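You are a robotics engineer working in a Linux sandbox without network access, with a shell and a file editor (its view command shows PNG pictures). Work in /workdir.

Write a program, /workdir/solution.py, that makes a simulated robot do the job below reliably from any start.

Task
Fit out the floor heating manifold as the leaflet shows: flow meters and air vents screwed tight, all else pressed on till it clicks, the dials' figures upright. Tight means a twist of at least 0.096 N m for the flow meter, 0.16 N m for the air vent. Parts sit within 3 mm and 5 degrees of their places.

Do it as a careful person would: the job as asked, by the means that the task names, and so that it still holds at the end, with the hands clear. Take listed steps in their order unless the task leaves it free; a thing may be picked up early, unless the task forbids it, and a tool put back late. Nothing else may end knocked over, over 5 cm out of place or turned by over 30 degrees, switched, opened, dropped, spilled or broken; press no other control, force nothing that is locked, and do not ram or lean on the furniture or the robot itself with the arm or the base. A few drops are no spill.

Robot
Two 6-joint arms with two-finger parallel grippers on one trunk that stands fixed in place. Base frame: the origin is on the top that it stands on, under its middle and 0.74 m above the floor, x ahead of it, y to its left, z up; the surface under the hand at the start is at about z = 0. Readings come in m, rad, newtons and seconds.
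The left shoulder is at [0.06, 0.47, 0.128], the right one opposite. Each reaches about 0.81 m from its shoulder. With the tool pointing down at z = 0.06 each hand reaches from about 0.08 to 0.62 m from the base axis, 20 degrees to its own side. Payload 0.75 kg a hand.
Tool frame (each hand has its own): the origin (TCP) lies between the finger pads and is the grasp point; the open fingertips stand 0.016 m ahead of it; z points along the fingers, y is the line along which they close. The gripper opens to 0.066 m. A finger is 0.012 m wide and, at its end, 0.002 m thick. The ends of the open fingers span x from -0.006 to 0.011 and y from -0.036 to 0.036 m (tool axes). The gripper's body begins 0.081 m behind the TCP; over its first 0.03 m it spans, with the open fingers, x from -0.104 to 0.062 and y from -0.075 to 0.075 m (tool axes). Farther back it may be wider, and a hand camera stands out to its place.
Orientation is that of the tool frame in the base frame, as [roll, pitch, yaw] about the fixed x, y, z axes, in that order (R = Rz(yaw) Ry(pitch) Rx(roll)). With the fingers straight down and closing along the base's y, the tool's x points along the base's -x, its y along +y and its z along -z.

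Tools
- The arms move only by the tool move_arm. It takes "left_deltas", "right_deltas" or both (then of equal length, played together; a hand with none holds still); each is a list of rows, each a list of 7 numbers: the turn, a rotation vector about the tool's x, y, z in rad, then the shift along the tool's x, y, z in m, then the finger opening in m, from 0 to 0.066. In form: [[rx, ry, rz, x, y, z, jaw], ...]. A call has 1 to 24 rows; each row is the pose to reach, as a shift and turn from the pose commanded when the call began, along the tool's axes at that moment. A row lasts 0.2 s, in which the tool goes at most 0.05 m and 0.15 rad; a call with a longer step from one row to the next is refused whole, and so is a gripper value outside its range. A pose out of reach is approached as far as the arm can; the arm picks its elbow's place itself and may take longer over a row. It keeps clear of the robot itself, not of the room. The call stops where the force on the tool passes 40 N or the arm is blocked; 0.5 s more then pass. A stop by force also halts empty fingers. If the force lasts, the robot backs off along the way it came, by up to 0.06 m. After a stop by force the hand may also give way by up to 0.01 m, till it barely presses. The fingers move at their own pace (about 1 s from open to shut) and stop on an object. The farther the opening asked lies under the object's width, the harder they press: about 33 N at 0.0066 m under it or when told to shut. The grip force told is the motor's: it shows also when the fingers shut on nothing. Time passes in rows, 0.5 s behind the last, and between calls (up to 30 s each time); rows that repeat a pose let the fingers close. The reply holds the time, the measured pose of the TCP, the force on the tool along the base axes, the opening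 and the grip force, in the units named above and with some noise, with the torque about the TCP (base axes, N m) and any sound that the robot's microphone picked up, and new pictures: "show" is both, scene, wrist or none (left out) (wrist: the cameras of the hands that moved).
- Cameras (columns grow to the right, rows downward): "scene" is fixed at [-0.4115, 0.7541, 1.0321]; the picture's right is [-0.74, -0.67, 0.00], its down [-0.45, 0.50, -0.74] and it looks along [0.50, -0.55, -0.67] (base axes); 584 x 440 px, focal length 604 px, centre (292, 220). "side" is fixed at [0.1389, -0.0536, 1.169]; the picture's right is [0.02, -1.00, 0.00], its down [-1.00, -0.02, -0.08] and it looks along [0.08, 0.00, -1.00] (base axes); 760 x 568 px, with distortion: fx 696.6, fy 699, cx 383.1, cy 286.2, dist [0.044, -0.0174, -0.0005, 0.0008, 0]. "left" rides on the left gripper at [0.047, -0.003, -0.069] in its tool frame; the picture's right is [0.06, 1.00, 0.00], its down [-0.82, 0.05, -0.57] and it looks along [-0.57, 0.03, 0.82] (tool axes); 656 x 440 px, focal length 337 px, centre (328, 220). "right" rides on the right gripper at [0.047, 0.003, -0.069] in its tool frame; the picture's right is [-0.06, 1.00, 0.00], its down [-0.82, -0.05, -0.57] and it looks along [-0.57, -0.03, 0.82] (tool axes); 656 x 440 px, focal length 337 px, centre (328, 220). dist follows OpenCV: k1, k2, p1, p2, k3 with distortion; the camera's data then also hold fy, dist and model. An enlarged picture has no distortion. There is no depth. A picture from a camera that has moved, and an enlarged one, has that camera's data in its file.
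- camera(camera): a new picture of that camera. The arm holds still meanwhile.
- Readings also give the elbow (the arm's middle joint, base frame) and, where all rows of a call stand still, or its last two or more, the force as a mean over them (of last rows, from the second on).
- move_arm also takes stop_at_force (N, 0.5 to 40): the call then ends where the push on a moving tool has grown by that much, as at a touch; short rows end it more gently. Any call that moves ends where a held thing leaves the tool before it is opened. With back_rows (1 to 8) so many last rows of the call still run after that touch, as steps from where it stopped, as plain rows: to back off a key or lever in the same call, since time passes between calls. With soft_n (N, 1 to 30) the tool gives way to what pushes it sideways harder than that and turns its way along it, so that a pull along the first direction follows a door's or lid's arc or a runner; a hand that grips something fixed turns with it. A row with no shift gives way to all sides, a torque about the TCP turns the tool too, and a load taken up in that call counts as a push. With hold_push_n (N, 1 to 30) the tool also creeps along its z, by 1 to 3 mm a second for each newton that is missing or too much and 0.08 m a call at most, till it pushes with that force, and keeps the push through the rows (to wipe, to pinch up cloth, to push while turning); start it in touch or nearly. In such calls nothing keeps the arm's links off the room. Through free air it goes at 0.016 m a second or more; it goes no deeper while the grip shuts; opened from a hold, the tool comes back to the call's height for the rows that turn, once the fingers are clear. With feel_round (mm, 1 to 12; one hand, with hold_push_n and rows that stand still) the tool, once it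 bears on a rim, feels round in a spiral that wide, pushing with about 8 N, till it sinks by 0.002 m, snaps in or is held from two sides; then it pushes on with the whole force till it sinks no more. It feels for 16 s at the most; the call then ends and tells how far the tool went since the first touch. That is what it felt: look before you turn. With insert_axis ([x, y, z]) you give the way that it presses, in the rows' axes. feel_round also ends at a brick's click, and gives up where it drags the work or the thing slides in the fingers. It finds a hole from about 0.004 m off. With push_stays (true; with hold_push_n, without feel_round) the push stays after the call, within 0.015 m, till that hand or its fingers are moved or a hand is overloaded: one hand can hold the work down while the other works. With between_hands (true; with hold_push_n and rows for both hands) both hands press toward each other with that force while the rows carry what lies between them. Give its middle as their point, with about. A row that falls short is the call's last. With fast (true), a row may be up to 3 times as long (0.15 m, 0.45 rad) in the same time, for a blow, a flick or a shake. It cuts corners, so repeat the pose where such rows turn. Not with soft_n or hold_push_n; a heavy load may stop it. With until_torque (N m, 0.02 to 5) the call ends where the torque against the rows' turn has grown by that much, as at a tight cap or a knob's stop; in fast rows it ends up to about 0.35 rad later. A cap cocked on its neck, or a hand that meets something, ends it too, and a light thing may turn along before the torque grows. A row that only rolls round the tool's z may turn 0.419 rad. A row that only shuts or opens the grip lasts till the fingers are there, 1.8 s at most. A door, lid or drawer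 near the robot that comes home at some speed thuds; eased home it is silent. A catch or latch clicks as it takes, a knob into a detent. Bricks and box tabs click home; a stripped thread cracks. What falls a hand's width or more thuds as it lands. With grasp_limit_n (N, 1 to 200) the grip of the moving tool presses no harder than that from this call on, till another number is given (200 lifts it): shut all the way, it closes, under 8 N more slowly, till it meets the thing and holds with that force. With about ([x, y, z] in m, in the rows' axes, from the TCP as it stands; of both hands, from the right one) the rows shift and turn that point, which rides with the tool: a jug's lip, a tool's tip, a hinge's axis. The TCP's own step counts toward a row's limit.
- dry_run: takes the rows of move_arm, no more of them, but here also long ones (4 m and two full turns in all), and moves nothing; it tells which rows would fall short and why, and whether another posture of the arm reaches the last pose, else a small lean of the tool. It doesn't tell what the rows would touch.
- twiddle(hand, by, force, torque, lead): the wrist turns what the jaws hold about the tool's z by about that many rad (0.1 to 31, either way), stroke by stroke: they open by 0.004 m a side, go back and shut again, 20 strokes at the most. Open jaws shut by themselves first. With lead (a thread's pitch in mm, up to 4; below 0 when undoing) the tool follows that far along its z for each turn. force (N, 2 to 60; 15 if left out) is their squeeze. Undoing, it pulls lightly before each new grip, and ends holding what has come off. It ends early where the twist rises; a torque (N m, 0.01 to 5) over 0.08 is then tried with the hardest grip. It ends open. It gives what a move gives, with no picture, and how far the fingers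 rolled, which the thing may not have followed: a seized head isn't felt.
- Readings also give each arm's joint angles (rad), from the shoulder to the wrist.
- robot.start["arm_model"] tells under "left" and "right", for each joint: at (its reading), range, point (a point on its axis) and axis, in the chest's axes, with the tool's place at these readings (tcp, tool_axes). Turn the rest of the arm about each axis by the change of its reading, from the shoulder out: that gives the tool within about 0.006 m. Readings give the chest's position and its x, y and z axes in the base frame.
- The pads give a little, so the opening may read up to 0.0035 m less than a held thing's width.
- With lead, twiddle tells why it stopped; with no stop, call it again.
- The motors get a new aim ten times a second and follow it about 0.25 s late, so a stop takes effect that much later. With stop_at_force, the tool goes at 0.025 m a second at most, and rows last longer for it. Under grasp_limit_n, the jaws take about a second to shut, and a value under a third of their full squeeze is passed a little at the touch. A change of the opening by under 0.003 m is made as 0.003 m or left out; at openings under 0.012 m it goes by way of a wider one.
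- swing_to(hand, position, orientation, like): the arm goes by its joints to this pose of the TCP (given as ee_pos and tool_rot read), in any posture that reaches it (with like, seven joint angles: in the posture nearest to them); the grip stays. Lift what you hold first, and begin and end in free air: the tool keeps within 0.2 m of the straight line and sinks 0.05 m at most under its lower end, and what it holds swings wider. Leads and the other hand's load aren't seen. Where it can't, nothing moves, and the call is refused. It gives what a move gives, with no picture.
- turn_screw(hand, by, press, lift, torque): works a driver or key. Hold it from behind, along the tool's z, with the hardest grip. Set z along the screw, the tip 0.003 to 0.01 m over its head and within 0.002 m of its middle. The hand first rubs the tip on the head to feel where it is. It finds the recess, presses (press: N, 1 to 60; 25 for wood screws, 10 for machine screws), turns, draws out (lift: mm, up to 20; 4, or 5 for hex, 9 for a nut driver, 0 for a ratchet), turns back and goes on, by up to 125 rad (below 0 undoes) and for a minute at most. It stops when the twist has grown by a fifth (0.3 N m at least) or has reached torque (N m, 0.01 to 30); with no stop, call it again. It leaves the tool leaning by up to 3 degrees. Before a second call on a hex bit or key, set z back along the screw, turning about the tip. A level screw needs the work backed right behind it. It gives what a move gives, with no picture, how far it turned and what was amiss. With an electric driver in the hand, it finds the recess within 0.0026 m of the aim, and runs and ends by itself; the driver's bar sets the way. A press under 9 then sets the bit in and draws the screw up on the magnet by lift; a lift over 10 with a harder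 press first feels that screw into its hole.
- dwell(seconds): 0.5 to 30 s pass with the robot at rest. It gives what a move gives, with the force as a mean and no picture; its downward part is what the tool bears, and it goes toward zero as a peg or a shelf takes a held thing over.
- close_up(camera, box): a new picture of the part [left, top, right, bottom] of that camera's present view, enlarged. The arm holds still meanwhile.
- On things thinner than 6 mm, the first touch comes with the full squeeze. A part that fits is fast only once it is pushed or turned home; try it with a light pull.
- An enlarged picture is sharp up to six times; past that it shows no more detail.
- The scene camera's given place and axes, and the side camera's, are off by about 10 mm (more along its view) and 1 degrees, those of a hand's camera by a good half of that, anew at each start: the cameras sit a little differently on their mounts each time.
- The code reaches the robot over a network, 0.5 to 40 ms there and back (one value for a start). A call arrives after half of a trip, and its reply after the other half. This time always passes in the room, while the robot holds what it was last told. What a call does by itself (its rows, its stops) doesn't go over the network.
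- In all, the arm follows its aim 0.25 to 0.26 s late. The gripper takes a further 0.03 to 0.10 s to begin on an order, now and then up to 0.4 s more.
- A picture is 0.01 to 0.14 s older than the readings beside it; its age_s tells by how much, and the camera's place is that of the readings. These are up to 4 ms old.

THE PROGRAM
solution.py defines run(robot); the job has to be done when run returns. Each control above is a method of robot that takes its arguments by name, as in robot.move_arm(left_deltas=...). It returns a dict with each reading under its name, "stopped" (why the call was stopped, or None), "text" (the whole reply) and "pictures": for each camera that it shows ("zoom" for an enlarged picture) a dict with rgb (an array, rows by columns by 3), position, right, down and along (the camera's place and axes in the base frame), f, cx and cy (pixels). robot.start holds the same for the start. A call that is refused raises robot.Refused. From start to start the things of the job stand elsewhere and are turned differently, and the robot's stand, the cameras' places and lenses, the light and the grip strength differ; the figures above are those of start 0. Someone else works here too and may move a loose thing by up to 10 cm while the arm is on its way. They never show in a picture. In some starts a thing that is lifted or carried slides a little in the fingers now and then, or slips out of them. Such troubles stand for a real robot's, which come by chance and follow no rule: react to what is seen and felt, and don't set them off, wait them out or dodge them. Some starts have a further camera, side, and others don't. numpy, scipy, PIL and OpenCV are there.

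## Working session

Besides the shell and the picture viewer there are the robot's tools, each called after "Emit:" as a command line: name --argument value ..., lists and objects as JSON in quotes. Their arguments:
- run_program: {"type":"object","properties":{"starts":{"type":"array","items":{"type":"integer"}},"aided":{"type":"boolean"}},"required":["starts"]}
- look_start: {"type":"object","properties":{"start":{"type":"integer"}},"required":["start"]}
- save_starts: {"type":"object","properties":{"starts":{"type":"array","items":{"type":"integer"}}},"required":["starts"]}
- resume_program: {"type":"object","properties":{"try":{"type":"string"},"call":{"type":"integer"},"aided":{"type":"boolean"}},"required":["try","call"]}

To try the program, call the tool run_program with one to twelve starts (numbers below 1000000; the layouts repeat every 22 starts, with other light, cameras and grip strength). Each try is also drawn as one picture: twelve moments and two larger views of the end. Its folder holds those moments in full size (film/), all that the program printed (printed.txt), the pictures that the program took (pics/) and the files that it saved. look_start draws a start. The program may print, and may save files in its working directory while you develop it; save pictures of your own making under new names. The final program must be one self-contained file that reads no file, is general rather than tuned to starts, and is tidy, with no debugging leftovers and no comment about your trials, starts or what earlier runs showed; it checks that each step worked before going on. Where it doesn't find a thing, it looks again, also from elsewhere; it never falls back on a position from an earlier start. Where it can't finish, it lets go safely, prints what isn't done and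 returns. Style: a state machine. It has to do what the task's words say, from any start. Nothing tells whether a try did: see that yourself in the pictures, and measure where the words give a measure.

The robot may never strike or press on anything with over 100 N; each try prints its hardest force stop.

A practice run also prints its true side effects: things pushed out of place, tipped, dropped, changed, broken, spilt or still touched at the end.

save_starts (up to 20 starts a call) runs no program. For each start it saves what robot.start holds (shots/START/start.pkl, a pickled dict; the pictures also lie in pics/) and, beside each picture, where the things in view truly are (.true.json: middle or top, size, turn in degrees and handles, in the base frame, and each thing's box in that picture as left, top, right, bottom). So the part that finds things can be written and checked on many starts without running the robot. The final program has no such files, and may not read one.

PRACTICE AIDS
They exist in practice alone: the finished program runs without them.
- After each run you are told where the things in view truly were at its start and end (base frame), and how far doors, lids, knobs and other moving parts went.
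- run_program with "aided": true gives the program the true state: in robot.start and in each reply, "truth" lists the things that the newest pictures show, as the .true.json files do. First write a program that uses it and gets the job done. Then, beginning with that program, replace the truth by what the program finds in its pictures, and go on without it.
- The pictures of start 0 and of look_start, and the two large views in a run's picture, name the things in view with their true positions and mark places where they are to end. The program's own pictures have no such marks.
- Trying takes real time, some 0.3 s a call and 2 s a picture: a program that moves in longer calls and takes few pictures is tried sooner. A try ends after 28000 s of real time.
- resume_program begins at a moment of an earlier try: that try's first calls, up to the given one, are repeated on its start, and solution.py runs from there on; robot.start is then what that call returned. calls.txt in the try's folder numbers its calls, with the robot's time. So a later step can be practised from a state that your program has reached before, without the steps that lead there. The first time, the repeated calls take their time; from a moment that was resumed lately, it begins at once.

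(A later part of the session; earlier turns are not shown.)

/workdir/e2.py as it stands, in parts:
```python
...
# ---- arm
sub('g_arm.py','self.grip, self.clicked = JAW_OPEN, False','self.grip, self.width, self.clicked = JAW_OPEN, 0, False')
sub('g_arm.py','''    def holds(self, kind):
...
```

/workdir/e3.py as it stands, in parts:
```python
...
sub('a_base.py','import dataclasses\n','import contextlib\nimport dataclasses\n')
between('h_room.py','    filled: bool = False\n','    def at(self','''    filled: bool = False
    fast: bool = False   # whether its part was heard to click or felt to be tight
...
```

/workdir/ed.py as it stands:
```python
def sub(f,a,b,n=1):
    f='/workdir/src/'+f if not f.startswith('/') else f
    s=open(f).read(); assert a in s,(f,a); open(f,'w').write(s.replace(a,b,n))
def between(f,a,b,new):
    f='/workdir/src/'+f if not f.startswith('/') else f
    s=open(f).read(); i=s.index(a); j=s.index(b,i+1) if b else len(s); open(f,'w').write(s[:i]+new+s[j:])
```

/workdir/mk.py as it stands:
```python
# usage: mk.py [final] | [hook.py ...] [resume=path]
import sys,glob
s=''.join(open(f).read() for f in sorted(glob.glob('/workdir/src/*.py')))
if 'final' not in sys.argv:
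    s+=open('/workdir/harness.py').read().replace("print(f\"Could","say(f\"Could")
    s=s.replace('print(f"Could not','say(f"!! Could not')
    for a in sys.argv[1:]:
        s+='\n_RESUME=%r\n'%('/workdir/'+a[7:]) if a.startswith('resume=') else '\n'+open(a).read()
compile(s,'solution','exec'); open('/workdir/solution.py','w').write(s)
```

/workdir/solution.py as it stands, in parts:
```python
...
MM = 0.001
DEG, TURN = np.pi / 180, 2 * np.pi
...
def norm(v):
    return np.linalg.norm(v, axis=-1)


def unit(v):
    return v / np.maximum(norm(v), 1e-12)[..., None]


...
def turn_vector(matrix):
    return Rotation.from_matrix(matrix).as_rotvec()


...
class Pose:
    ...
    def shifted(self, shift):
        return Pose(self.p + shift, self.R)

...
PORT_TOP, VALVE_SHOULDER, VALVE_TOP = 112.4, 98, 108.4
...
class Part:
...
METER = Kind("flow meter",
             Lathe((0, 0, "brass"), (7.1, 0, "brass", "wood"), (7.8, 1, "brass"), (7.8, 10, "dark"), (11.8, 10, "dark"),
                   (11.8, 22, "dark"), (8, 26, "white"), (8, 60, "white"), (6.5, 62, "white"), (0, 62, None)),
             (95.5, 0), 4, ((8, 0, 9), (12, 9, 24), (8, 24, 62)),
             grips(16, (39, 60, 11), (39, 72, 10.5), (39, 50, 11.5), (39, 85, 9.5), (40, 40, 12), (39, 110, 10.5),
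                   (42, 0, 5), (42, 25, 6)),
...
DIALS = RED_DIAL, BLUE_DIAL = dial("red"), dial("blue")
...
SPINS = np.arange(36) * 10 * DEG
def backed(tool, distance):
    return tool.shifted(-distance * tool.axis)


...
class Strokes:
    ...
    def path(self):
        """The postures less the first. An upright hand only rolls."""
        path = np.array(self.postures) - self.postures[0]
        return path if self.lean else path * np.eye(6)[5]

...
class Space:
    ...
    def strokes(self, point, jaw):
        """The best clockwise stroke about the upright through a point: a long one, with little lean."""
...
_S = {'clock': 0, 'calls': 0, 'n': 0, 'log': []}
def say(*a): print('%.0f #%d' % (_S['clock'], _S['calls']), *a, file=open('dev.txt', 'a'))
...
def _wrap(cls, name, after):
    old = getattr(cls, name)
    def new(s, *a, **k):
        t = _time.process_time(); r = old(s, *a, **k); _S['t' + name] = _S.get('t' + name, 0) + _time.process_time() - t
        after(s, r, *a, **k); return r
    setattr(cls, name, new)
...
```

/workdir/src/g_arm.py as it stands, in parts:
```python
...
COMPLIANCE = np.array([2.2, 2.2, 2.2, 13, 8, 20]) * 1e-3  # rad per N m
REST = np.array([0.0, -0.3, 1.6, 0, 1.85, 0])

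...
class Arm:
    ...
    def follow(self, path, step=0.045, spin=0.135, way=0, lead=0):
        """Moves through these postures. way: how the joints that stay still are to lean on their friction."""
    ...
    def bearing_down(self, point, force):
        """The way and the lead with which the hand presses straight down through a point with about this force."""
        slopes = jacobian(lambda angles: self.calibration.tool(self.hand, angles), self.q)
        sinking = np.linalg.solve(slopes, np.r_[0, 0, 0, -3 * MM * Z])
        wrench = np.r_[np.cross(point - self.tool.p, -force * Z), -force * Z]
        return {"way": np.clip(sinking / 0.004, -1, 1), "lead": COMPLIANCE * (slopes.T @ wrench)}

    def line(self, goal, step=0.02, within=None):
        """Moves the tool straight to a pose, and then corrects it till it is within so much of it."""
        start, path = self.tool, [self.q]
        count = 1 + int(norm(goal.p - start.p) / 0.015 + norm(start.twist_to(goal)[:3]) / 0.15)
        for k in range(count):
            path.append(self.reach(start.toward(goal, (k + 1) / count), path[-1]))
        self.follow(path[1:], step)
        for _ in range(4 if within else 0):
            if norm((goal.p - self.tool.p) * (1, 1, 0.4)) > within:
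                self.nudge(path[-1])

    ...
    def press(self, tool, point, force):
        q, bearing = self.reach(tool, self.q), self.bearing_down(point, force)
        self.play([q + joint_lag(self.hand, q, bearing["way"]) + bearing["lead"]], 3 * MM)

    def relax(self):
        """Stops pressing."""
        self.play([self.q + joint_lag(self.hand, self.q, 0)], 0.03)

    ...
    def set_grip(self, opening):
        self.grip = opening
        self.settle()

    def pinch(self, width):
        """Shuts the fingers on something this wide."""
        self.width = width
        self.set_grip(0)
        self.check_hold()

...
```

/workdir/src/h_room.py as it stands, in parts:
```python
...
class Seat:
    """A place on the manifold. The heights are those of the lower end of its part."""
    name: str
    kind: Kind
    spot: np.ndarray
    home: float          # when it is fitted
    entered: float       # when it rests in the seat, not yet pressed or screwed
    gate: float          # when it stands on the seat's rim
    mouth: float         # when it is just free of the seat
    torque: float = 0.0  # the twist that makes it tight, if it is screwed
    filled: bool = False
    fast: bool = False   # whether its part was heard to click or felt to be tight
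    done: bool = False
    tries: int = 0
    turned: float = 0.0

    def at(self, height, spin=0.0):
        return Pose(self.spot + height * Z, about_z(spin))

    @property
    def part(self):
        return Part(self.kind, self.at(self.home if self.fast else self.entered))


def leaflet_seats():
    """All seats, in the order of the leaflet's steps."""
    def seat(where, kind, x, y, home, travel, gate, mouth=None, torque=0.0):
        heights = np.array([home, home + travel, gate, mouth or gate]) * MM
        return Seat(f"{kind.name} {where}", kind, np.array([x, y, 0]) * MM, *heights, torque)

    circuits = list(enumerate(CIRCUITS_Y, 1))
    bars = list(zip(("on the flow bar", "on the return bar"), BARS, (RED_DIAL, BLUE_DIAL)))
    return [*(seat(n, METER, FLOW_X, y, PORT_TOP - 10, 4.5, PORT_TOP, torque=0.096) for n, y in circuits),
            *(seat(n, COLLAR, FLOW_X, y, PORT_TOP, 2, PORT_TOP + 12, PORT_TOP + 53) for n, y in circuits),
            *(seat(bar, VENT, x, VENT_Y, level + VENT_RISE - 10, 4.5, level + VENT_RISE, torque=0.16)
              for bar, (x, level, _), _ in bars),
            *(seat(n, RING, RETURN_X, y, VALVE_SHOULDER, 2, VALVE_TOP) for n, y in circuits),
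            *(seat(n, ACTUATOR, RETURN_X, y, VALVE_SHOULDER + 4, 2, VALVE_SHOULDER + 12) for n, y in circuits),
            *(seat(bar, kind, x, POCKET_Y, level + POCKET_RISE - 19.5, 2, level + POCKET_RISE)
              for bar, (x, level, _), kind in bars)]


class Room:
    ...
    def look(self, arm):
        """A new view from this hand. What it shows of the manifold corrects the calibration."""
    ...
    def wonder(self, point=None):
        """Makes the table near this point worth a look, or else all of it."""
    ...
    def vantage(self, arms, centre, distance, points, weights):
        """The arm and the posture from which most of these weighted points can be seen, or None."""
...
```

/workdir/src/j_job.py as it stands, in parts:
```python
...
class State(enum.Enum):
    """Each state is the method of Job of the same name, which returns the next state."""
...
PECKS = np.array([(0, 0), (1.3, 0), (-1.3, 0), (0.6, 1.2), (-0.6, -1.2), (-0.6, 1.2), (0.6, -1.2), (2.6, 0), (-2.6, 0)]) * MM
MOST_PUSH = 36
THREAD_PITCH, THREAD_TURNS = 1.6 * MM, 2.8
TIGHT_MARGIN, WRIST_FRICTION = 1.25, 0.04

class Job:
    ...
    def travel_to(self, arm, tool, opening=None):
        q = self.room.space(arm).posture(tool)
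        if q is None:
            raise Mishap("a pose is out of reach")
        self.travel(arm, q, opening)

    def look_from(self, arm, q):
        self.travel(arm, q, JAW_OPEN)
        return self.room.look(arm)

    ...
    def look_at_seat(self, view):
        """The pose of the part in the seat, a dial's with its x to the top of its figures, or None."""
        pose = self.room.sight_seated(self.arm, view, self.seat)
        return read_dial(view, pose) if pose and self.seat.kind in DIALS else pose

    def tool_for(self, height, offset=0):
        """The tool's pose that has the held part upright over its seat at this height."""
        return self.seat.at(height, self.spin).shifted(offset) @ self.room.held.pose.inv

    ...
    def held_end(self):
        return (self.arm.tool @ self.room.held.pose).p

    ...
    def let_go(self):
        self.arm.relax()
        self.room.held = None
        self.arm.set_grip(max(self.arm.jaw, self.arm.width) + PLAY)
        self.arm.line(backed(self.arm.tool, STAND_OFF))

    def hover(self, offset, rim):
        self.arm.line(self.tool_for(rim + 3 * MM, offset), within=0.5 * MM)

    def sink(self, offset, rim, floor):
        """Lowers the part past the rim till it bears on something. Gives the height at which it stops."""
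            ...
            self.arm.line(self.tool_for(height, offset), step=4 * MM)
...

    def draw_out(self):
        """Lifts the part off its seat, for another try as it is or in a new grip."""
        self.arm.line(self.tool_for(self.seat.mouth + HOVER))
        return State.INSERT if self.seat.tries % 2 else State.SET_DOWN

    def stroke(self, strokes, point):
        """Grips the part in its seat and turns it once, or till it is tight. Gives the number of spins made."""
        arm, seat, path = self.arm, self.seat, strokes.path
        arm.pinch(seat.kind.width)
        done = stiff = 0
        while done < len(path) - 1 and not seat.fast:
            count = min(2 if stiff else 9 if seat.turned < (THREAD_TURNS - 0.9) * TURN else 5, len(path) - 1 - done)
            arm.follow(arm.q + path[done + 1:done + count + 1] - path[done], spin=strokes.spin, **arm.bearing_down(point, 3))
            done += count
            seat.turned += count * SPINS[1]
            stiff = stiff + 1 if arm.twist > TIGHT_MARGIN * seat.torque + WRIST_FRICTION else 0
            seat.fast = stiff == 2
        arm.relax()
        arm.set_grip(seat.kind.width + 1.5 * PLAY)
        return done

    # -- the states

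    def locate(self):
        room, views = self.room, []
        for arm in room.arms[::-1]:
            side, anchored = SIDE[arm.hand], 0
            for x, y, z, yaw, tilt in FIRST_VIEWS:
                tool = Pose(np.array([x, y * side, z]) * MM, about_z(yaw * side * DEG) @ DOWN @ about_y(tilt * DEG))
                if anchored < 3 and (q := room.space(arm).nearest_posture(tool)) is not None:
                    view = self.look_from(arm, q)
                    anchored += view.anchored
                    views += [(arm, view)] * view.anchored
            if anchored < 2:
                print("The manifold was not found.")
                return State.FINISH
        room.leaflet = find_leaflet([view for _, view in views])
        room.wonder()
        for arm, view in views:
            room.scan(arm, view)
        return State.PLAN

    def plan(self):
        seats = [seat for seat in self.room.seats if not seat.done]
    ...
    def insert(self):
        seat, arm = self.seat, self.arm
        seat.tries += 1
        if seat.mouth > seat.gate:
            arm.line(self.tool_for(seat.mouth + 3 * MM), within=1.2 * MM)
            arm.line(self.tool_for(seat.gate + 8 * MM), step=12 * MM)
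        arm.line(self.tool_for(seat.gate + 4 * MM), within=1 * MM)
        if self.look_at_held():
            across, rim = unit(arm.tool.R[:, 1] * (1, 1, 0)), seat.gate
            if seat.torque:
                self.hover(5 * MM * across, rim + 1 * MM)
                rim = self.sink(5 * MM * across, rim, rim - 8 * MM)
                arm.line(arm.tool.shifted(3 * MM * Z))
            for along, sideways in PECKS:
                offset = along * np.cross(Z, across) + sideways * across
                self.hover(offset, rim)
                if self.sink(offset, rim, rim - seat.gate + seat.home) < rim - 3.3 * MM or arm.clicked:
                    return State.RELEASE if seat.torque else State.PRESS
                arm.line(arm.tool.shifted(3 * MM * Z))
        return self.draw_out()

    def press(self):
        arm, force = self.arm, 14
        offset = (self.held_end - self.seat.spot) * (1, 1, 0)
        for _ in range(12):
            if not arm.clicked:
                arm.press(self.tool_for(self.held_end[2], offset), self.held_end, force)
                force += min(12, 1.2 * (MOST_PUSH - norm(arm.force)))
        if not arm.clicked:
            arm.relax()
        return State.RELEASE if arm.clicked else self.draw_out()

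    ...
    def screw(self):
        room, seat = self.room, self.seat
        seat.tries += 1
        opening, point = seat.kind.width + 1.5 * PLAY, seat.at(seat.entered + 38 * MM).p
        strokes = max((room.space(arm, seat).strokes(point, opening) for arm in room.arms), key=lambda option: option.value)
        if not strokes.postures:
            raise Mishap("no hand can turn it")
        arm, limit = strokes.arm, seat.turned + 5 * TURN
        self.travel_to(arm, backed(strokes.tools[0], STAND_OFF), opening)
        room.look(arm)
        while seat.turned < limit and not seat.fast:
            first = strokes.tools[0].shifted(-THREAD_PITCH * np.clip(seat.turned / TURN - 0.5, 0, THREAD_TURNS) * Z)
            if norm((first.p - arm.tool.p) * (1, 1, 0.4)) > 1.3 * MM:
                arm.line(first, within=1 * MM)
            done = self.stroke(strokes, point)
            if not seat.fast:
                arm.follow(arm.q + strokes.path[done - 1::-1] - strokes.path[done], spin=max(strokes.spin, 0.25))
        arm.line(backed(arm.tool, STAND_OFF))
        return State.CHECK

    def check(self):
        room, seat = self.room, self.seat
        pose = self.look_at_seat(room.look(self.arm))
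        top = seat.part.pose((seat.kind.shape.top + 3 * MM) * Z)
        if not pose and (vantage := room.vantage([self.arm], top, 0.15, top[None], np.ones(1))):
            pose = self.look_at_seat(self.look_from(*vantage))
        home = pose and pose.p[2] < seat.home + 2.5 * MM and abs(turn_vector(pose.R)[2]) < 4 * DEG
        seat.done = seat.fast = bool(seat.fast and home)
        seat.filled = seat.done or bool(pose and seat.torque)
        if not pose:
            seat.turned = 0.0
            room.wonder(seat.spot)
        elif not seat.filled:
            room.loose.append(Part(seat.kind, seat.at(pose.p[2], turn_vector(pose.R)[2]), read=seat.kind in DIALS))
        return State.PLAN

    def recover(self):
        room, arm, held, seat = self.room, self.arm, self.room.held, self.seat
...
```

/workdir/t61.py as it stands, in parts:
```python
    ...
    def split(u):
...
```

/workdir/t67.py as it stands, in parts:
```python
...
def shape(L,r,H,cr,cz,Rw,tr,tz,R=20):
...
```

```bash
cd /workdir && python3 - <<'EOF'
exec(open('ed.py').read())
J='j_job.py'
between(J,'        arm.pinch(seat.kind.width)\n        done = stiff','        arm.relax()\n        arm.set_grip(seat.kind.width + 1.5','''        arm.pinch(seat.kind.width)
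        done = 0
        while done < len(path) - 1 and not seat.fast:
            slack = seat.turned < (THREAD_TURNS - 0.9) * TURN
            count = min(9 if slack else 2 if seat.stiff else 5, len(path) - 1 - done)
            arm.follow(arm.q + path[done + 1:done + count + 1] - path[done], spin=strokes.spin, **arm.bearing_down(point, 3))
            done += count
            seat.turned += count * SPINS[1]
            if slack:
                seat.idle_twists += (arm.twist,)
            elif arm.twist - np.median(seat.idle_twists) > TIGHT_MARGIN * seat.torque * math.cos(strokes.lean):
                seat.stiff += 1
            seat.fast = seat.stiff >= 3
''')
sub(J,'TIGHT_MARGIN, WRIST_FRICTION = 1.25, 0.04','TIGHT_MARGIN = 1.25')
sub('h_room.py','''    turned: float = 0.0
''','''    turned: float = 0.0
    idle_twists: tuple = (WRIST_FRICTION,)  # what the wrist read while the part turned freely
    stiff: int = 0                          # how often it has read a tight part's twist
''')
sub('g_arm.py','REST = np.array','WRIST_FRICTION = 0.04  # N m\nREST = np.array')
sub('g_arm.py','range(4 if within else 0)','range(3 if within else 0)')
sub('h_room.py','PORT_TOP - 10, 4.5, PORT_TOP','PORT_TOP - 10, 5.5, PORT_TOP')
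sub(J,'seat.entered + 38 * MM','seat.entered + 41 * MM')
sub(J,'''        seat.tries += 1
        opening, point''','''        seat.tries, seat.stiff = seat.tries + 1, 0
        opening, point''')
sub(J,'''    def draw_out(self):''','''    def push(self, force):
        """Presses the part straight down from where it is."""
        offset = (self.held_end - self.seat.spot) * (1, 1, 0)
        self.arm.press(self.tool_for(self.held_end[2], offset), self.held_end, force)

    def feel_rim(self, across):
        """The height at which the part stands on the seat's rim, going by the arm's readings."""
        gate = self.seat.gate
        for offset in (5 * MM * across, -5 * MM * across):
            self.hover(offset, gate + 1 * MM)
            rim = self.sink(offset, gate, gate - 5 * MM)
            self.arm.line(self.arm.tool.shifted((max(gate - rim, 0) + 3 * MM) * Z))
            if rim > gate - 2.5 * MM:
                return rim
        return gate

    def peck(self, offset, rim):
        """Tries the part on its seat at this offset. Tells whether it went in."""
        self.hover(offset, rim)
        depth = rim - self.sink(offset, rim, rim - self.seat.gate + self.seat.home)
        if 1.2 * MM < depth < ENTRY and not self.arm.clicked:
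            self.push(16)
            depth = rim - self.held_end[2]
        if depth < ENTRY and not self.arm.clicked:
            self.arm.line(self.arm.tool.shifted((max(depth, 0) + 3 * MM) * Z))
        return depth >= ENTRY or self.arm.clicked

    def draw_out(self):''')
sub(J,'MOST_PUSH = 36\n','ENTRY = 3.3 * MM  # how far under the rim a part has to get\nFIRM_PUSH, HARDEST_PUSH = 36, 48\n')
between(J,'            across, rim = unit(','        return self.draw_out()\n\n    def press','''            across = unit(arm.tool.R[:, 1] * (1, 1, 0))
            rim = self.feel_rim(across) if seat.torque else seat.gate
            if any(self.peck(along * np.cross(Z, across) + sideways * across, rim) for along, sideways in PECKS):
                return State.RELEASE if seat.torque else State.PRESS
''')
between(J,'        arm, force = self.arm, 14','        if not arm.clicked:\n            arm.relax()','''        arm, force, limit = self.arm, 18, min(FIRM_PUSH + 4 * (self.seat.tries - 1), HARDEST_PUSH)
        for _ in range(10):
            if not arm.clicked and self.held_end[2] > self.seat.home - 7 * MM:
                self.push(force)
                force += min(12, 1.2 * (limit - norm(arm.force)))
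''')
between(J,'        pose = self.look_at_seat(room.look(self.arm))','        return State.PLAN\n\n    def recover','''        pose = self.look_at_seat(room.look(self.arm))
        if not self.sits_well(pose):
            top = seat.part.pose((seat.kind.shape.top + 3 * MM) * Z)
            if vantage := room.vantage([self.arm], top, 0.15, top[None], np.ones(1)):
                pose = self.look_at_seat(self.look_from(*vantage)) or pose
        threaded = bool(pose) and (0 < seat.turned < 4 * TURN or seat.stiff > 0)
        seat.filled = self.sits_well(pose) or threaded
        seat.done = seat.fast = seat.fast and self.sits_well(pose)
        if not seat.filled:
            seat.turned, seat.stiff = 0.0, 0
            if pose:
                room.loose.append(Part(seat.kind, seat.at(pose.p[2], turn_vector(pose.R)[2]), read=seat.kind in DIALS))
            else:
                room.wonder(seat.spot)
''')
sub(J,'''    def tool_for(self''','''    def sits_well(self, pose):
        """Whether a part in this pose is as far in as it should be by now, and square."""
        seat = self.seat
        if not pose or not (seat.fast or seat.torque):
            return False
        highest = seat.home + 3 * MM if seat.fast else seat.gate - 1.5 * MM
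        return bool(pose.p[2] < highest and abs(turn_vector(pose.R)[2]) < 4 * DEG)

    def tool_for(self''')
EOF
cat > h_over.py <<'EOF'
_wrap(Space,'strokes',lambda s,r,*a: _S.setdefault('st',[]).append(r))
def _HOOK(job,state,nxt):
    seat=job.seat
    if state is State.CHECK and seat.done and seat.kind is METER and not _S.get('over') and int(_os.getcwd().split('start')[-1]) in (3,4):
        st=max(_S['st'][-2:],key=lambda o:o.value)
        if st.lean==0 and st.arm is job.arm:
            _S['over']=1; arm=job.arm; say('OVERTORQUE ')
            try:
                tool=st.tools[0].shifted((seat.home+29*MM-st.tools[0].p[2])*Z)
                job.travel_to(arm,backed(tool,.06),.036); arm.line(tool,within=1*MM); arm.pinch(.0236)
                for k in range(0,12,2): arm.follow(arm.q+st.path[k+1:k+3]-st.path[k],spin=st.spin,**arm.bearing_down(tool.p,1))
            except Mishap as m: say('!!',m)
            arm.relax(); arm.set_grip(.036); arm.line(backed(arm.tool,.06))
    if job.mishaps>14 or _S['clock']>2300: return State.FINISH if state is not State.FINISH and nxt is not State.END else nxt
    return nxt
EOF
python3 mk.py h_over.py && python3 -m pyflakes solution.py 2>/dev/null | head
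```

```text
(no output)
```

Emit:
run_program --starts '[0,1,2,3,4,5,6,7,8,9,10,11]' --aided true

```text
start 0: the program ran to its end; ended at 1631 s after 1245 calls; force stops 0; side effects: none; picture: runs/034_start0/film.png
truly, at the start (base frame, m): flow meter middle [0.203, 0.189, 0.011], turned 111.0 degrees; locking collar middle [0.432, -0.198, 0.008], turned -36.0 degrees; adapter ring middle [0.2, -0.521, 0.006], turned 142.0 degrees; valve actuator middle [0.314, -0.332, 0.026], turned -107.0 degrees; flow meter middle [0.39, 0.144, 0.011], turned 7.0 degrees; locking collar middle [0.022, -0.325, 0.008], turned 106.0 degrees; adapter ring middle [0.473, -0.265, 0.006], turned -71.0 degrees; valve actuator middle [0.088, -0.099, 0.026], turned -144.0 degrees; flow meter middle [0.126, 0.033, 0.011], turned 94.0 degrees; locking collar middle [0.114, -0.199, 0.008], turned -94.0 degrees; adapter ring middle [0.236, -0.414, 0.006], turned -52.0 degrees; valve actuator middle [0.514, -0.378, 0.026], turned -165.0 degrees; flow meter middle [0.397, 0.083, 0.011], turned -25.0 degrees; locking collar middle [0.301, -0.264, 0.008], turned 27.0 degrees; adapter ring middle [0.159, -0.309, 0.006], turned -172.0 degrees; valve actuator middle [0.345, -0.5, 0.026], turned -139.0 degrees
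truly, at the end (base frame, m): flow meter middle [0.315, 0.055, 0.134], turned 35.0 degrees; locking collar middle [0.315, 0.005, 0.121], turned -6.0 degrees; adapter ring middle [0.215, 0.055, 0.104], turned 103.0 degrees; valve actuator middle [0.215, -0.045, 0.128], turned -67.0 degrees; flow meter middle [0.315, -0.045, 0.134], turned 19.0 degrees; locking collar middle [0.315, 0.055, 0.121], turned -112.0 degrees; adapter ring middle [0.215, -0.095, 0.104], turned -1.0 degrees; valve actuator middle [0.215, -0.095, 0.128], turned -165.0 degrees; flow meter middle [0.315, 0.005, 0.134], turned 19.0 degrees; locking collar middle [0.315, -0.045, 0.121], turned -113.0 degrees; adapter ring middle [0.215, 0.005, 0.104], turned -3.0 degrees; valve actuator middle [0.215, 0.055, 0.128], turned -105.0 degrees; flow meter middle [0.315, -0.095, 0.134], turned 79.0 degrees; locking collar middle [0.315, -0.095, 0.121], turned 37.0 degrees; adapter ring middle [0.215, -0.045, 0.104], turned -161.0 degrees; valve actuator middle [0.215, 0.005, 0.128], turned -59.0 degrees
The manifold is fitted out.

start 1: the program ran to its end; ended at 1350 s after 919 calls; force stops 0; side effects: none; picture: runs/034_start1/film.png
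truly, at the start (base frame, m): flow meter middle [0.208, 0.054, 0.011], turned 27.0 degrees; locking collar middle [0.294, -0.419, 0.008], turned -175.0 degrees; adapter ring middle [0.183, -0.308, 0.006], turned -134.0 degrees; valve actuator middle [0.242, -0.482, 0.026], turned 159.0 degrees; flow meter middle [0.268, 0.148, 0.011], turned 107.0 degrees; locking collar middle [0.395, -0.342, 0.008], turned 36.0 degrees; adapter ring middle [0.269, -0.353, 0.006], turned -12.0 degrees; valve actuator middle [0.616, -0.455, 0.026], turned -79.0 degrees; flow meter middle [0.189, 0.303, 0.011], turned 53.0 degrees; locking collar middle [0.529, -0.031, 0.008], turned 175.0 degrees; adapter ring middle [0.518, -0.259, 0.006], turned -95.0 degrees; valve actuator middle [0.504, -0.352, 0.026], turned 89.0 degrees; flow meter middle [0.297, 0.315, 0.011], turned 122.0 degrees; locking collar middle [0.357, -0.461, 0.008], turned -79.0 degrees; adapter ring middle [0.53, -0.153, 0.006], turned 29.0 degrees; valve actuator middle [0.501, -0.471, 0.026], turned 105.0 degrees
truly, at the end (base frame, m): flow meter middle [0.415, 0.005, 0.134], turned -45.0 degrees; locking collar middle [0.415, -0.095, 0.121], turned -136.0 degrees; adapter ring middle [0.183, -0.308, 0.006], turned -134.0 degrees; valve actuator middle [0.242, -0.482, 0.026], turned 159.0 degrees; flow meter middle [0.415, -0.145, 0.134], turned 139.0 degrees; locking collar middle [0.415, -0.045, 0.121], turned 136.0 degrees; adapter ring middle [0.269, -0.353, 0.006], turned -12.0 degrees; valve actuator middle [0.616, -0.455, 0.026], turned -79.0 degrees; flow meter middle [0.415, -0.095, 0.134], turned 176.0 degrees; locking collar middle [0.415, 0.005, 0.121], turned 84.0 degrees; adapter ring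 middle [0.518, -0.259, 0.006], turned -95.0 degrees; valve actuator middle [0.504, -0.352, 0.026], turned 89.0 degrees; flow meter middle [0.415, -0.045, 0.134], turned 74.0 degrees; locking collar middle [0.415, -0.145, 0.121], turned -28.0 degrees; adapter ring middle [0.53, -0.153, 0.006], turned 29.0 degrees; valve actuator middle [0.501, -0.471, 0.026], turned 105.0 degrees
Not done: air vent on the flow bar, adapter ring 1, adapter ring 2, adapter ring 3, adapter ring 4, valve actuator 1, valve actuator 2, valve actuator 3, valve actuator 4, red dial on the flow bar, blue dial on the return bar

start 2: the program ran to its end; ended at 1632 s after 1250 calls; force stops 0; side effects: none; picture: runs/034_start2/film.png
truly, at the start (base frame, m): flow meter middle [0.232, -0.095, 0.011], turned -168.0 degrees; locking collar middle [0.661, -0.338, 0.008], turned -58.0 degrees; adapter ring middle [0.433, -0.395, 0.006], turned -165.0 degrees; valve actuator middle [0.342, -0.375, 0.026], turned -8.0 degrees; flow meter middle [0.315, 0.272, 0.011], turned 7.0 degrees; locking collar middle [0.492, -0.35, 0.008], turned 171.0 degrees; adapter ring middle [0.257, -0.539, 0.006], turned 29.0 degrees; valve actuator middle [0.177, -0.195, 0.026], turned -150.0 degrees; flow meter middle [0.539, 0.158, 0.011], turned 64.0 degrees; locking collar middle [0.414, -0.468, 0.008], turned 91.0 degrees; adapter ring middle [0.194, -0.337, 0.006], turned -41.0 degrees; valve actuator middle [0.638, -0.409, 0.026], turned 178.0 degrees; flow meter middle [0.51, -0.134, 0.011], turned 76.0 degrees; locking collar middle [0.434, -0.582, 0.008], turned 14.0 degrees; adapter ring middle [0.514, -0.242, 0.006], turned 161.0 degrees; valve actuator middle [0.56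, -0.466, 0.026], turned 53.0 degrees
truly, at the end (base frame, m): flow meter middle [0.415, -0.045, 0.134], turned 71.0 degrees; locking collar middle [0.415, -0.045, 0.121], turned 0.0 degrees; adapter ring middle [0.315, -0.145, 0.104], turned -124.0 degrees; valve actuator middle [0.315, -0.095, 0.128], turned 42.0 degrees; flow meter middle [0.415, -0.195, 0.134], turned 115.0 degrees; locking collar middle [0.415, -0.095, 0.121], turned -148.0 degrees; adapter ring middle [0.315, -0.095, 0.104], turned 98.0 degrees; valve actuator middle [0.315, -0.045, 0.128], turned -159.0 degrees; flow meter middle [0.415, -0.145, 0.134], turned 89.0 degrees; locking collar middle [0.415, -0.145, 0.121], turned 141.0 degrees; adapter ring middle [0.315, -0.045, 0.104], turned -42.0 degrees; valve actuator middle [0.315, -0.195, 0.128], turned -132.0 degrees; flow meter middle [0.415, -0.095, 0.134], turned -51.0 degrees; locking collar middle [0.415, -0.195, 0.121], turned 84.0 degrees; adapter ring middle [0.315, -0.195, 0.104], turned -178.0 degrees; valve actuator middle [0.315, -0.145, 0.128], turned 113.0 degrees
The manifold is fitted out.

start 3: the program ran to its end; ended at 1750 s after 1337 calls; force stops 0; side effects: none; picture: runs/034_start3/film.png
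truly, at the start (base frame, m): flow meter middle [0.44, 0.086, 0.011], turned -13.0 degrees; locking collar middle [0.302, -0.321, 0.008], turned -170.0 degrees; adapter ring middle [0.462, -0.11, 0.006], turned 163.0 degrees; valve actuator middle [0.117, -0.164, 0.026], turned -53.0 degrees; flow meter middle [0.53, 0.269, 0.011], turned -70.0 degrees; locking collar middle [0.259, -0.423, 0.008], turned -54.0 degrees; adapter ring middle [0.1, -0.285, 0.006], turned 122.0 degrees; valve actuator middle [0.321, -0.241, 0.026], turned -123.0 degrees; flow meter middle [0.183, 0.09, 0.011], turned 145.0 degrees; locking collar middle [0.393, -0.286, 0.008], turned 81.0 degrees; adapter ring middle [0.232, -0.255, 0.006], turned 175.0 degrees; valve actuator middle [0.472, -0.318, 0.026], turned -67.0 degrees; flow meter middle [0.506, 0.155, 0.011], turned 97.0 degrees; locking collar middle [0.461, -0.178, 0.008], turned 91.0 degrees; adapter ring middle [0.521, -0.238, 0.006], turned -70.0 degrees; valve actuator middle [0.477, -0.455, 0.026], turned 76.0 degrees
truly, at the end (base frame, m): flow meter middle [0.365, 0.105, 0.134], turned 50.0 degrees; locking collar middle [0.365, 0.005, 0.121], turned -80.0 degrees; adapter ring middle [0.265, 0.105, 0.104], turned -127.0 degrees; valve actuator middle [0.265, 0.005, 0.128], turned -63.0 degrees; flow meter middle [0.365, -0.045, 0.134], turned 80.0 degrees; locking collar middle [0.365, -0.045, 0.121], turned -14.0 degrees; adapter ring middle [0.265, 0.005, 0.104], turned 113.0 degrees; valve actuator middle [0.265, -0.045, 0.128], turned -103.0 degrees; flow meter middle [0.365, 0.005, 0.134], turned 22.0 degrees; locking collar middle [0.365, 0.055, 0.121], turned -51.0 degrees; adapter ring middle [0.265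, -0.045, 0.104], turned -175.0 degrees; valve actuator middle [0.265, 0.105, 0.128], turned 52.0 degrees; flow meter middle [0.365, 0.055, 0.134], turned 7.0 degrees; locking collar middle [0.365, 0.105, 0.121], turned 88.0 degrees; adapter ring middle [0.265, 0.055, 0.104], turned -31.0 degrees; valve actuator middle [0.265, 0.055, 0.128], turned 146.0 degrees
The manifold is fitted out.

start 4: the program ran to its end; ended at 1701 s after 1288 calls; force stops 0; side effects: none; picture: runs/034_start4/film.png
truly, at the start (base frame, m): flow meter middle [0.008, 0.325, 0.011], turned -150.0 degrees; locking collar middle [0.207, -0.458, 0.008], turned 112.0 degrees; adapter ring middle [0.162, -0.191, 0.006], turned -75.0 degrees; valve actuator middle [0.35, -0.322, 0.026], turned -63.0 degrees; flow meter middle [0.191, 0.018, 0.011], turned 177.0 degrees; locking collar middle [0.46, 0.03, 0.008], turned 19.0 degrees; adapter ring middle [0.12, 0.041, 0.006], turned 177.0 degrees; valve actuator middle [0.333, -0.443, 0.026], turned 174.0 degrees; flow meter middle [0.384, 0.238, 0.011], turned -90.0 degrees; locking collar middle [0.41, -0.235, 0.008], turned -85.0 degrees; adapter ring middle [0.494, -0.192, 0.006], turned 160.0 degrees; valve actuator middle [0.652, -0.28, 0.026], turned -14.0 degrees; flow meter middle [0.451, 0.142, 0.011], turned 29.0 degrees; locking collar middle [0.468, -0.086, 0.008], turned 84.0 degrees; adapter ring middle [0.029, -0.169, 0.006], turned 37.0 degrees; valve actuator middle [0.609, -0.374, 0.026], turned 18.0 degrees
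truly, at the end (base frame, m): flow meter middle [0.365, -0.045, 0.134], turned -26.0 degrees; locking collar middle [0.365, -0.045, 0.121], turned -119.0 degrees; adapter ring middle [0.265, 0.005, 0.104], turned -85.0 degrees; valve actuator middle [0.265, -0.045, 0.128], turned -23.0 degrees; flow meter middle [0.365, 0.105, 0.134], turned -111.0 degrees; locking collar middle [0.365, 0.055, 0.121], turned 49.0 degrees; adapter ring middle [0.265, 0.055, 0.104], turned -134.0 degrees; valve actuator middle [0.265, 0.005, 0.128], turned -126.0 degrees; flow meter middle [0.365, 0.005, 0.134], turned 138.0 degrees; locking collar middle [0.365, 0.005, 0.121], turned -45.0 degrees; adapter ring middle [0.265, 0.105, 0.104], turned -22.0 degrees; valve actuator middle [0.265, 0.055, 0.128], turned 16.0 degrees; flow meter middle [0.365, 0.055, 0.134], turned -79.0 degrees; locking collar middle [0.365, 0.105, 0.121], turned 145.0 degrees; adapter ring middle [0.265, -0.045, 0.104], turned 37.0 degrees; valve actuator middle [0.265, 0.105, 0.128], turned 115.0 degrees
The manifold is fitted out.

start 5: the program ran to its end; ended at 1762 s after 1393 calls; force stops 0; side effects: none; picture: runs/034_start5/film.png
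truly, at the start (base frame, m): flow meter middle [0.32, 0.3, 0.011], turned 50.0 degrees; locking collar middle [0.273, -0.366, 0.008], turned -102.0 degrees; adapter ring middle [0.202, -0.345, 0.006], turned -108.0 degrees; valve actuator middle [0.313, -0.463, 0.026], turned -121.0 degrees; flow meter middle [0.253, -0.157, 0.019], turned 86.0 degrees; locking collar middle [0.202, -0.519, 0.008], turned 121.0 degrees; adapter ring middle [0.416, -0.41, 0.006], turned -100.0 degrees; valve actuator middle [0.477, -0.523, 0.026], turned 121.0 degrees; flow meter middle [0.582, 0.258, 0.011], turned 30.0 degrees; locking collar middle [0.2, -0.138, 0.008], turned -170.0 degrees; adapter ring middle [0.396, -0.476, 0.006], turned -164.0 degrees; valve actuator middle [0.614, -0.403, 0.026], turned 138.0 degrees; flow meter middle [0.222, -0.067, 0.011], turned -138.0 degrees; locking collar middle [0.5, -0.089, 0.008], turned 142.0 degrees; adapter ring middle [0.366, -0.561, 0.006], turned 52.0 degrees; valve actuator middle [0.514, -0.207, 0.026], turned -102.0 degrees
truly, at the end (base frame, m): flow meter middle [0.415, -0.145, 0.134], turned -81.0 degrees; locking collar middle [0.415, -0.095, 0.121], turned -72.0 degrees; valve actuator middle [0.315, -0.045, 0.128], turned -61.0 degrees; flow meter middle [0.415, -0.095, 0.134], turned -174.0 degrees; locking collar middle [0.415, -0.195, 0.121], turned -179.0 degrees; adapter ring middle [0.315, -0.195, 0.104], turned -60.0 degrees; valve actuator middle [0.315, -0.095, 0.128], turned -169.0 degrees; flow meter middle [0.415, -0.195, 0.134], turned -51.0 degrees; locking collar middle [0.415, -0.145, 0.121], turned 170.0 degrees; adapter ring middle [0.315, -0.145, 0.104], turned -115.0 degrees; valve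 actuator middle [0.315, -0.195, 0.128], turned 118.0 degrees; flow meter middle [0.415, -0.045, 0.134], turned 151.0 degrees; locking collar middle [0.415, -0.045, 0.121], turned 20.0 degrees; adapter ring middle [0.315, -0.095, 0.104], turned 122.0 degrees; valve actuator middle [0.315, -0.145, 0.128], turned -72.0 degrees; air vent middle [0.315, -0.255, 0.119], turned 94.0 degrees
The manifold is fitted out.

start 6: the program ran to its end; ended at 1596 s after 1217 calls; force stops 0; side effects: none; picture: runs/034_start6/film.png
truly, at the start (base frame, m): flow meter middle [0.198, 0.059, 0.011], turned -73.0 degrees; locking collar middle [0.196, -0.082, 0.008], turned -175.0 degrees; adapter ring middle [0.514, -0.287, 0.006], turned -108.0 degrees; valve actuator middle [0.314, -0.457, 0.026], turned 151.0 degrees; flow meter middle [0.28, 0.091, 0.011], turned -132.0 degrees; locking collar middle [0.239, -0.486, 0.008], turned -177.0 degrees; adapter ring middle [0.138, -0.24, 0.006], turned -70.0 degrees; valve actuator middle [0.41, -0.52, 0.026], turned 173.0 degrees; flow meter middle [0.502, -0.152, 0.011], turned 7.0 degrees; locking collar middle [0.479, -0.578, 0.008], turned 178.0 degrees; adapter ring middle [0.507, -0.35, 0.006], turned -32.0 degrees; valve actuator middle [0.188, -0.567, 0.026], turned 81.0 degrees; flow meter middle [0.527, 0.244, 0.011], turned 57.0 degrees; locking collar middle [0.592, -0.426, 0.008], turned -6.0 degrees; adapter ring middle [0.207, -0.375, 0.006], turned 25.0 degrees; valve actuator middle [0.408, -0.404, 0.026], turned 147.0 degrees
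truly, at the end (base frame, m): flow meter middle [0.415, -0.145, 0.134], turned -25.0 degrees; locking collar middle [0.415, -0.095, 0.121], turned 164.0 degrees; adapter ring middle [0.315, -0.195, 0.104], turned -78.0 degrees; valve actuator middle [0.315, -0.045, 0.128], turned -150.0 degrees; flow meter middle [0.415, -0.095, 0.134], turned 85.0 degrees; locking collar middle [0.415, -0.195, 0.121], turned -97.0 degrees; adapter ring middle [0.315, -0.095, 0.104], turned -79.0 degrees; valve actuator middle [0.315, -0.095, 0.128], turned -117.0 degrees; flow meter middle [0.415, -0.045, 0.134], turned 82.0 degrees; locking collar middle [0.415, -0.045, 0.121], turned -92.0 degrees; adapter ring middle [0.315, -0.145, 0.104], turned 7.0 degrees; valve actuator middle [0.315, -0.195, 0.128], turned -179.0 degrees; flow meter middle [0.415, -0.195, 0.134], turned -25.0 degrees; locking collar middle [0.415, -0.145, 0.121], turned 44.0 degrees; adapter ring middle [0.315, -0.045, 0.104], turned 14.0 degrees; valve actuator middle [0.315, -0.145, 0.128], turned -162.0 degrees
The manifold is fitted out.

start 7: the program ran to its end; ended at 1478 s after 1011 calls; force stops 1, the hardest at 42 N; side effects: none; picture: runs/034_start7/film.png
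truly, at the start (base frame, m): flow meter middle [0.228, -0.087, 0.011], turned -130.0 degrees; locking collar middle [0.214, -0.153, 0.008], turned -24.0 degrees; adapter ring middle [0.622, -0.378, 0.006], turned -105.0 degrees; valve actuator middle [0.532, -0.297, 0.026], turned 72.0 degrees; flow meter middle [0.541, 0.084, 0.011], turned 41.0 degrees; locking collar middle [0.473, -0.424, 0.008], turned -32.0 degrees; adapter ring middle [0.569, -0.539, 0.006], turned 166.0 degrees; valve actuator middle [0.372, -0.391, 0.026], turned -31.0 degrees; flow meter middle [0.399, 0.301, 0.011], turned 151.0 degrees; locking collar middle [0.505, -0.171, 0.008], turned -58.0 degrees; adapter ring middle [0.204, -0.465, 0.006], turned 69.0 degrees; valve actuator middle [0.294, -0.405, 0.026], turned 79.0 degrees; flow meter middle [0.235, 0.149, 0.011], turned 125.0 degrees; locking collar middle [0.223, -0.213, 0.008], turned 7.0 degrees; adapter ring middle [0.472, -0.52, 0.006], turned 178.0 degrees; valve actuator middle [0.354, -0.559, 0.026], turned -58.0 degrees
truly, at the end (base frame, m): flow meter middle [0.415, -0.095, 0.134], turned 175.0 degrees; locking collar middle [0.415, -0.145, 0.121], turned -104.0 degrees; adapter ring middle [0.622, -0.378, 0.006], turned -105.0 degrees; valve actuator middle [0.532, -0.297, 0.026], turned 72.0 degrees; flow meter middle [0.415, -0.045, 0.134], turned -165.0 degrees; locking collar middle [0.415, -0.045, 0.121], turned 27.0 degrees; adapter ring middle [0.569, -0.539, 0.006], turned 166.0 degrees; valve actuator middle [0.372, -0.391, 0.026], turned -31.0 degrees; flow meter middle [0.415, -0.195, 0.134], turned 85.0 degrees; locking collar middle [0.415, -0.195, 0.121], turned -37.0 degrees; adapter ring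 middle [0.204, -0.465, 0.006], turned 69.0 degrees; valve actuator middle [0.294, -0.405, 0.026], turned 79.0 degrees; flow meter middle [0.415, -0.145, 0.134], turned 145.0 degrees; locking collar middle [0.415, -0.095, 0.121], turned 77.0 degrees; adapter ring middle [0.472, -0.52, 0.006], turned 178.0 degrees; valve actuator middle [0.354, -0.559, 0.026], turned -58.0 degrees
Not done: air vent on the return bar, adapter ring 1, adapter ring 2, adapter ring 3, adapter ring 4, valve actuator 1, valve actuator 2, valve actuator 3, valve actuator 4, red dial on the flow bar, blue dial on the return bar

start 8: the program ran to its end; ended at 1842 s after 1306 calls; force stops 0; side effects: none; picture: runs/034_start8/film.png
truly, at the start (base frame, m): flow meter middle [0.238, 0.311, 0.011], turned 151.0 degrees; locking collar middle [0.114, -0.184, 0.008], turned -118.0 degrees; adapter ring middle [0.185, -0.155, 0.006], turned 154.0 degrees; valve actuator middle [0.146, -0.337, 0.026], turned -67.0 degrees; flow meter middle [0.41, 0.203, 0.011], turned 66.0 degrees; locking collar middle [0.337, -0.435, 0.008], turned 175.0 degrees; adapter ring middle [0.155, 0.047, 0.006], turned -176.0 degrees; valve actuator middle [0.439, -0.435, 0.026], turned 141.0 degrees; flow meter middle [0.256, -0.016, 0.02], turned -153.0 degrees; locking collar middle [0.549, -0.089, 0.008], turned 109.0 degrees; adapter ring middle [0.326, -0.37, 0.006], turned 19.0 degrees; valve actuator middle [0.537, -0.24, 0.026], turned -180.0 degrees; flow meter middle [0.544, 0.359, 0.011], turned 16.0 degrees; locking collar middle [0.305, -0.289, 0.008], turned 35.0 degrees; adapter ring middle [0.192, -0.233, 0.006], turned 155.0 degrees; valve actuator middle [0.452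, -0.322, 0.026], turned -47.0 degrees
truly, at the end (base frame, m): flow meter middle [0.415, 0.005, 0.134], turned 177.0 degrees; locking collar middle [0.415, -0.045, 0.121], turned -79.0 degrees; adapter ring middle [0.315, -0.095, 0.104], turned 134.0 degrees; valve actuator middle [0.315, 0.005, 0.128], turned 53.0 degrees; flow meter middle [0.415, -0.095, 0.134], turned -60.0 degrees; locking collar middle [0.415, -0.095, 0.121], turned -145.0 degrees; adapter ring middle [0.315, 0.055, 0.104], turned -157.0 degrees; valve actuator middle [0.315, -0.045, 0.128], turned -149.0 degrees; flow meter middle [0.415, 0.055, 0.134], turned -54.0 degrees; locking collar middle [0.415, 0.055, 0.121], turned -95.0 degrees; adapter ring middle [0.315, -0.045, 0.104], turned 59.0 degrees; valve actuator middle [0.195, 0.38, -0.009], turned 76.0 degrees; flow meter middle [0.415, -0.045, 0.134], turned -166.0 degrees; locking collar middle [0.415, 0.005, 0.121], turned 155.0 degrees; adapter ring middle [0.315, 0.005, 0.104], turned -61.0 degrees; valve actuator middle [0.315, -0.095, 0.128], turned 3.0 degrees
Not done: valve actuator 1, red dial on the flow bar, blue dial on the return bar

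start 9: the program ran to its end; ended at 1579 s after 1194 calls; force stops 0; side effects: none; picture: runs/034_start9/film.png
truly, at the start (base frame, m): flow meter middle [0.221, -0.057, 0.011], turned 166.0 degrees; locking collar middle [0.507, -0.102, 0.008], turned -175.0 degrees; adapter ring middle [0.422, -0.517, 0.006], turned 33.0 degrees; valve actuator middle [0.411, -0.388, 0.026], turned -23.0 degrees; flow meter middle [0.526, 0.309, 0.011], turned 163.0 degrees; locking collar middle [0.512, -0.376, 0.008], turned 30.0 degrees; adapter ring middle [0.293, -0.507, 0.006], turned 34.0 degrees; valve actuator middle [0.654, -0.443, 0.026], turned -141.0 degrees; flow meter middle [0.231, -0.014, 0.011], turned -81.0 degrees; locking collar middle [0.53, -0.178, 0.008], turned 152.0 degrees; adapter ring middle [0.225, -0.523, 0.006], turned -107.0 degrees; valve actuator middle [0.113, -0.299, 0.026], turned 46.0 degrees; flow meter middle [0.221, 0.267, 0.011], turned 103.0 degrees; locking collar middle [0.339, -0.445, 0.008], turned -160.0 degrees; adapter ring middle [0.546, -0.238, 0.006], turned -8.0 degrees; valve actuator middle [0.508, -0.3, 0.026], turned -97.0 degrees
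truly, at the end (base frame, m): flow meter middle [0.415, -0.045, 0.134], turned -35.0 degrees; locking collar middle [0.415, -0.045, 0.121], turned 145.0 degrees; adapter ring middle [0.315, -0.045, 0.104], turned 104.0 degrees; valve actuator middle [0.315, -0.095, 0.128], turned 27.0 degrees; flow meter middle [0.415, -0.195, 0.134], turned -54.0 degrees; locking collar middle [0.415, -0.145, 0.121], turned 69.0 degrees; adapter ring middle [0.315, -0.145, 0.104], turned 95.0 degrees; valve actuator middle [0.315, -0.195, 0.128], turned -141.0 degrees; flow meter middle [0.415, -0.095, 0.134], turned -170.0 degrees; locking collar middle [0.415, -0.195, 0.121], turned 161.0 degrees; adapter ring middle [0.315, -0.195, 0.104], turned -6.0 degrees; valve actuator middle [0.315, -0.045, 0.128], turned 36.0 degrees; flow meter middle [0.415, -0.145, 0.134], turned 118.0 degrees; locking collar middle [0.415, -0.095, 0.121], turned -118.0 degrees; adapter ring middle [0.315, -0.095, 0.104], turned 1.0 degrees; valve actuator middle [0.315, -0.145, 0.128], turned -57.0 degrees
The manifold is fitted out.

start 10: the program ran to its end; ended at 1496 s after 1149 calls; force stops 0; side effects: none; picture: runs/034_start10/film.png
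truly, at the start (base frame, m): flow meter middle [0.166, -0.031, 0.011], turned 95.0 degrees; locking collar middle [0.24, -0.124, 0.008], turned -43.0 degrees; adapter ring middle [0.108, -0.284, 0.006], turned -54.0 degrees; valve actuator middle [0.397, -0.479, 0.026], turned -145.0 degrees; flow meter middle [0.535, -0.035, 0.011], turned 17.0 degrees; locking collar middle [0.215, -0.009, 0.008], turned -165.0 degrees; adapter ring middle [0.277, -0.639, 0.006], turned 70.0 degrees; valve actuator middle [0.365, -0.613, 0.026], turned -157.0 degrees; flow meter middle [0.351, 0.275, 0.011], turned 107.0 degrees; locking collar middle [0.514, -0.169, 0.008], turned -96.0 degrees; adapter ring middle [0.309, -0.402, 0.006], turned 113.0 degrees; valve actuator middle [0.51, -0.419, 0.026], turned 133.0 degrees; flow meter middle [0.398, 0.301, 0.011], turned 52.0 degrees; locking collar middle [0.467, -0.344, 0.008], turned -70.0 degrees; adapter ring middle [0.47, -0.56, 0.006], turned -134.0 degrees; valve actuator middle [0.678, -0.497, 0.026], turned 107.0 degrees
truly, at the end (base frame, m): flow meter middle [0.415, -0.045, 0.134], turned 56.0 degrees; locking collar middle [0.415, -0.045, 0.121], turned -13.0 degrees; adapter ring middle [0.315, -0.045, 0.104], turned -75.0 degrees; valve actuator middle [0.315, -0.095, 0.128], turned -90.0 degrees; flow meter middle [0.415, -0.095, 0.134], turned 157.0 degrees; locking collar middle [0.415, -0.145, 0.121], turned -155.0 degrees; adapter ring middle [0.315, -0.195, 0.104], turned 158.0 degrees; valve actuator middle [0.315, -0.045, 0.128], turned -76.0 degrees; flow meter middle [0.415, -0.195, 0.134], turned 90.0 degrees; locking collar middle [0.415, -0.195, 0.121], turned -85.0 degrees; adapter ring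 middle [0.315, -0.095, 0.104], turned 153.0 degrees; valve actuator middle [0.315, -0.145, 0.128], turned -177.0 degrees; flow meter middle [0.415, -0.145, 0.134], turned 104.0 degrees; locking collar middle [0.415, -0.095, 0.121], turned 1.0 degrees; adapter ring middle [0.315, -0.145, 0.104], turned -74.0 degrees; valve actuator middle [0.315, -0.195, 0.128], turned 7.0 degrees
The manifold is fitted out.

start 11: the program ran to its end; ended at 1551 s after 1174 calls; force stops 0; side effects: none; picture: runs/034_start11/film.png
truly, at the start (base frame, m): flow meter middle [0.275, 0.284, 0.011], turned 92.0 degrees; locking collar middle [0.141, -0.254, 0.008], turned -164.0 degrees; adapter ring middle [0.214, -0.086, 0.006], turned -120.0 degrees; valve actuator middle [0.412, -0.384, 0.026], turned -94.0 degrees; flow meter middle [0.218, 0.016, 0.011], turned -145.0 degrees; locking collar middle [0.196, -0.34, 0.008], turned 92.0 degrees; adapter ring middle [0.516, -0.321, 0.006], turned -103.0 degrees; valve actuator middle [0.486, -0.402, 0.026], turned 35.0 degrees; flow meter middle [0.212, 0.207, 0.011], turned 100.0 degrees; locking collar middle [0.525, -0.22, 0.008], turned -144.0 degrees; adapter ring middle [0.122, -0.337, 0.006], turned -110.0 degrees; valve actuator middle [0.237, -0.488, 0.026], turned -22.0 degrees; flow meter middle [0.365, 0.303, 0.011], turned -94.0 degrees; locking collar middle [0.594, -0.361, 0.008], turned 178.0 degrees; adapter ring middle [0.428, -0.48, 0.006], turned 48.0 degrees; valve actuator middle [0.187, -0.598, 0.026], turned -65.0 degrees
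truly, at the end (base frame, m): flow meter middle [0.415, -0.095, 0.134], turned 175.0 degrees; locking collar middle [0.415, -0.145, 0.121], turned -174.0 degrees; adapter ring middle [0.315, -0.045, 0.104], turned -109.0 degrees; valve actuator middle [0.315, -0.145, 0.128], turned -44.0 degrees; flow meter middle [0.415, -0.045, 0.134], turned 104.0 degrees; locking collar middle [0.415, -0.095, 0.121], turned 92.0 degrees; adapter ring middle [0.315, -0.095, 0.104], turned -93.0 degrees; valve actuator middle [0.315, -0.195, 0.128], turned 85.0 degrees; flow meter middle [0.415, -0.145, 0.134], turned 150.0 degrees; locking collar middle [0.415, -0.195, 0.121], turned -144.0 degrees; adapter ring middle [0.315, -0.195, 0.104], turned -120.0 degrees; valve actuator middle [0.315, -0.045, 0.128], turned 48.0 degrees; flow meter middle [0.415, -0.195, 0.134], turned 29.0 degrees; locking collar middle [0.415, -0.045, 0.121], turned 168.0 degrees; adapter ring middle [0.315, -0.145, 0.104], turned 97.0 degrees; valve actuator middle [0.315, -0.095, 0.128], turned 56.0 degrees
The manifold is fitted out.
```

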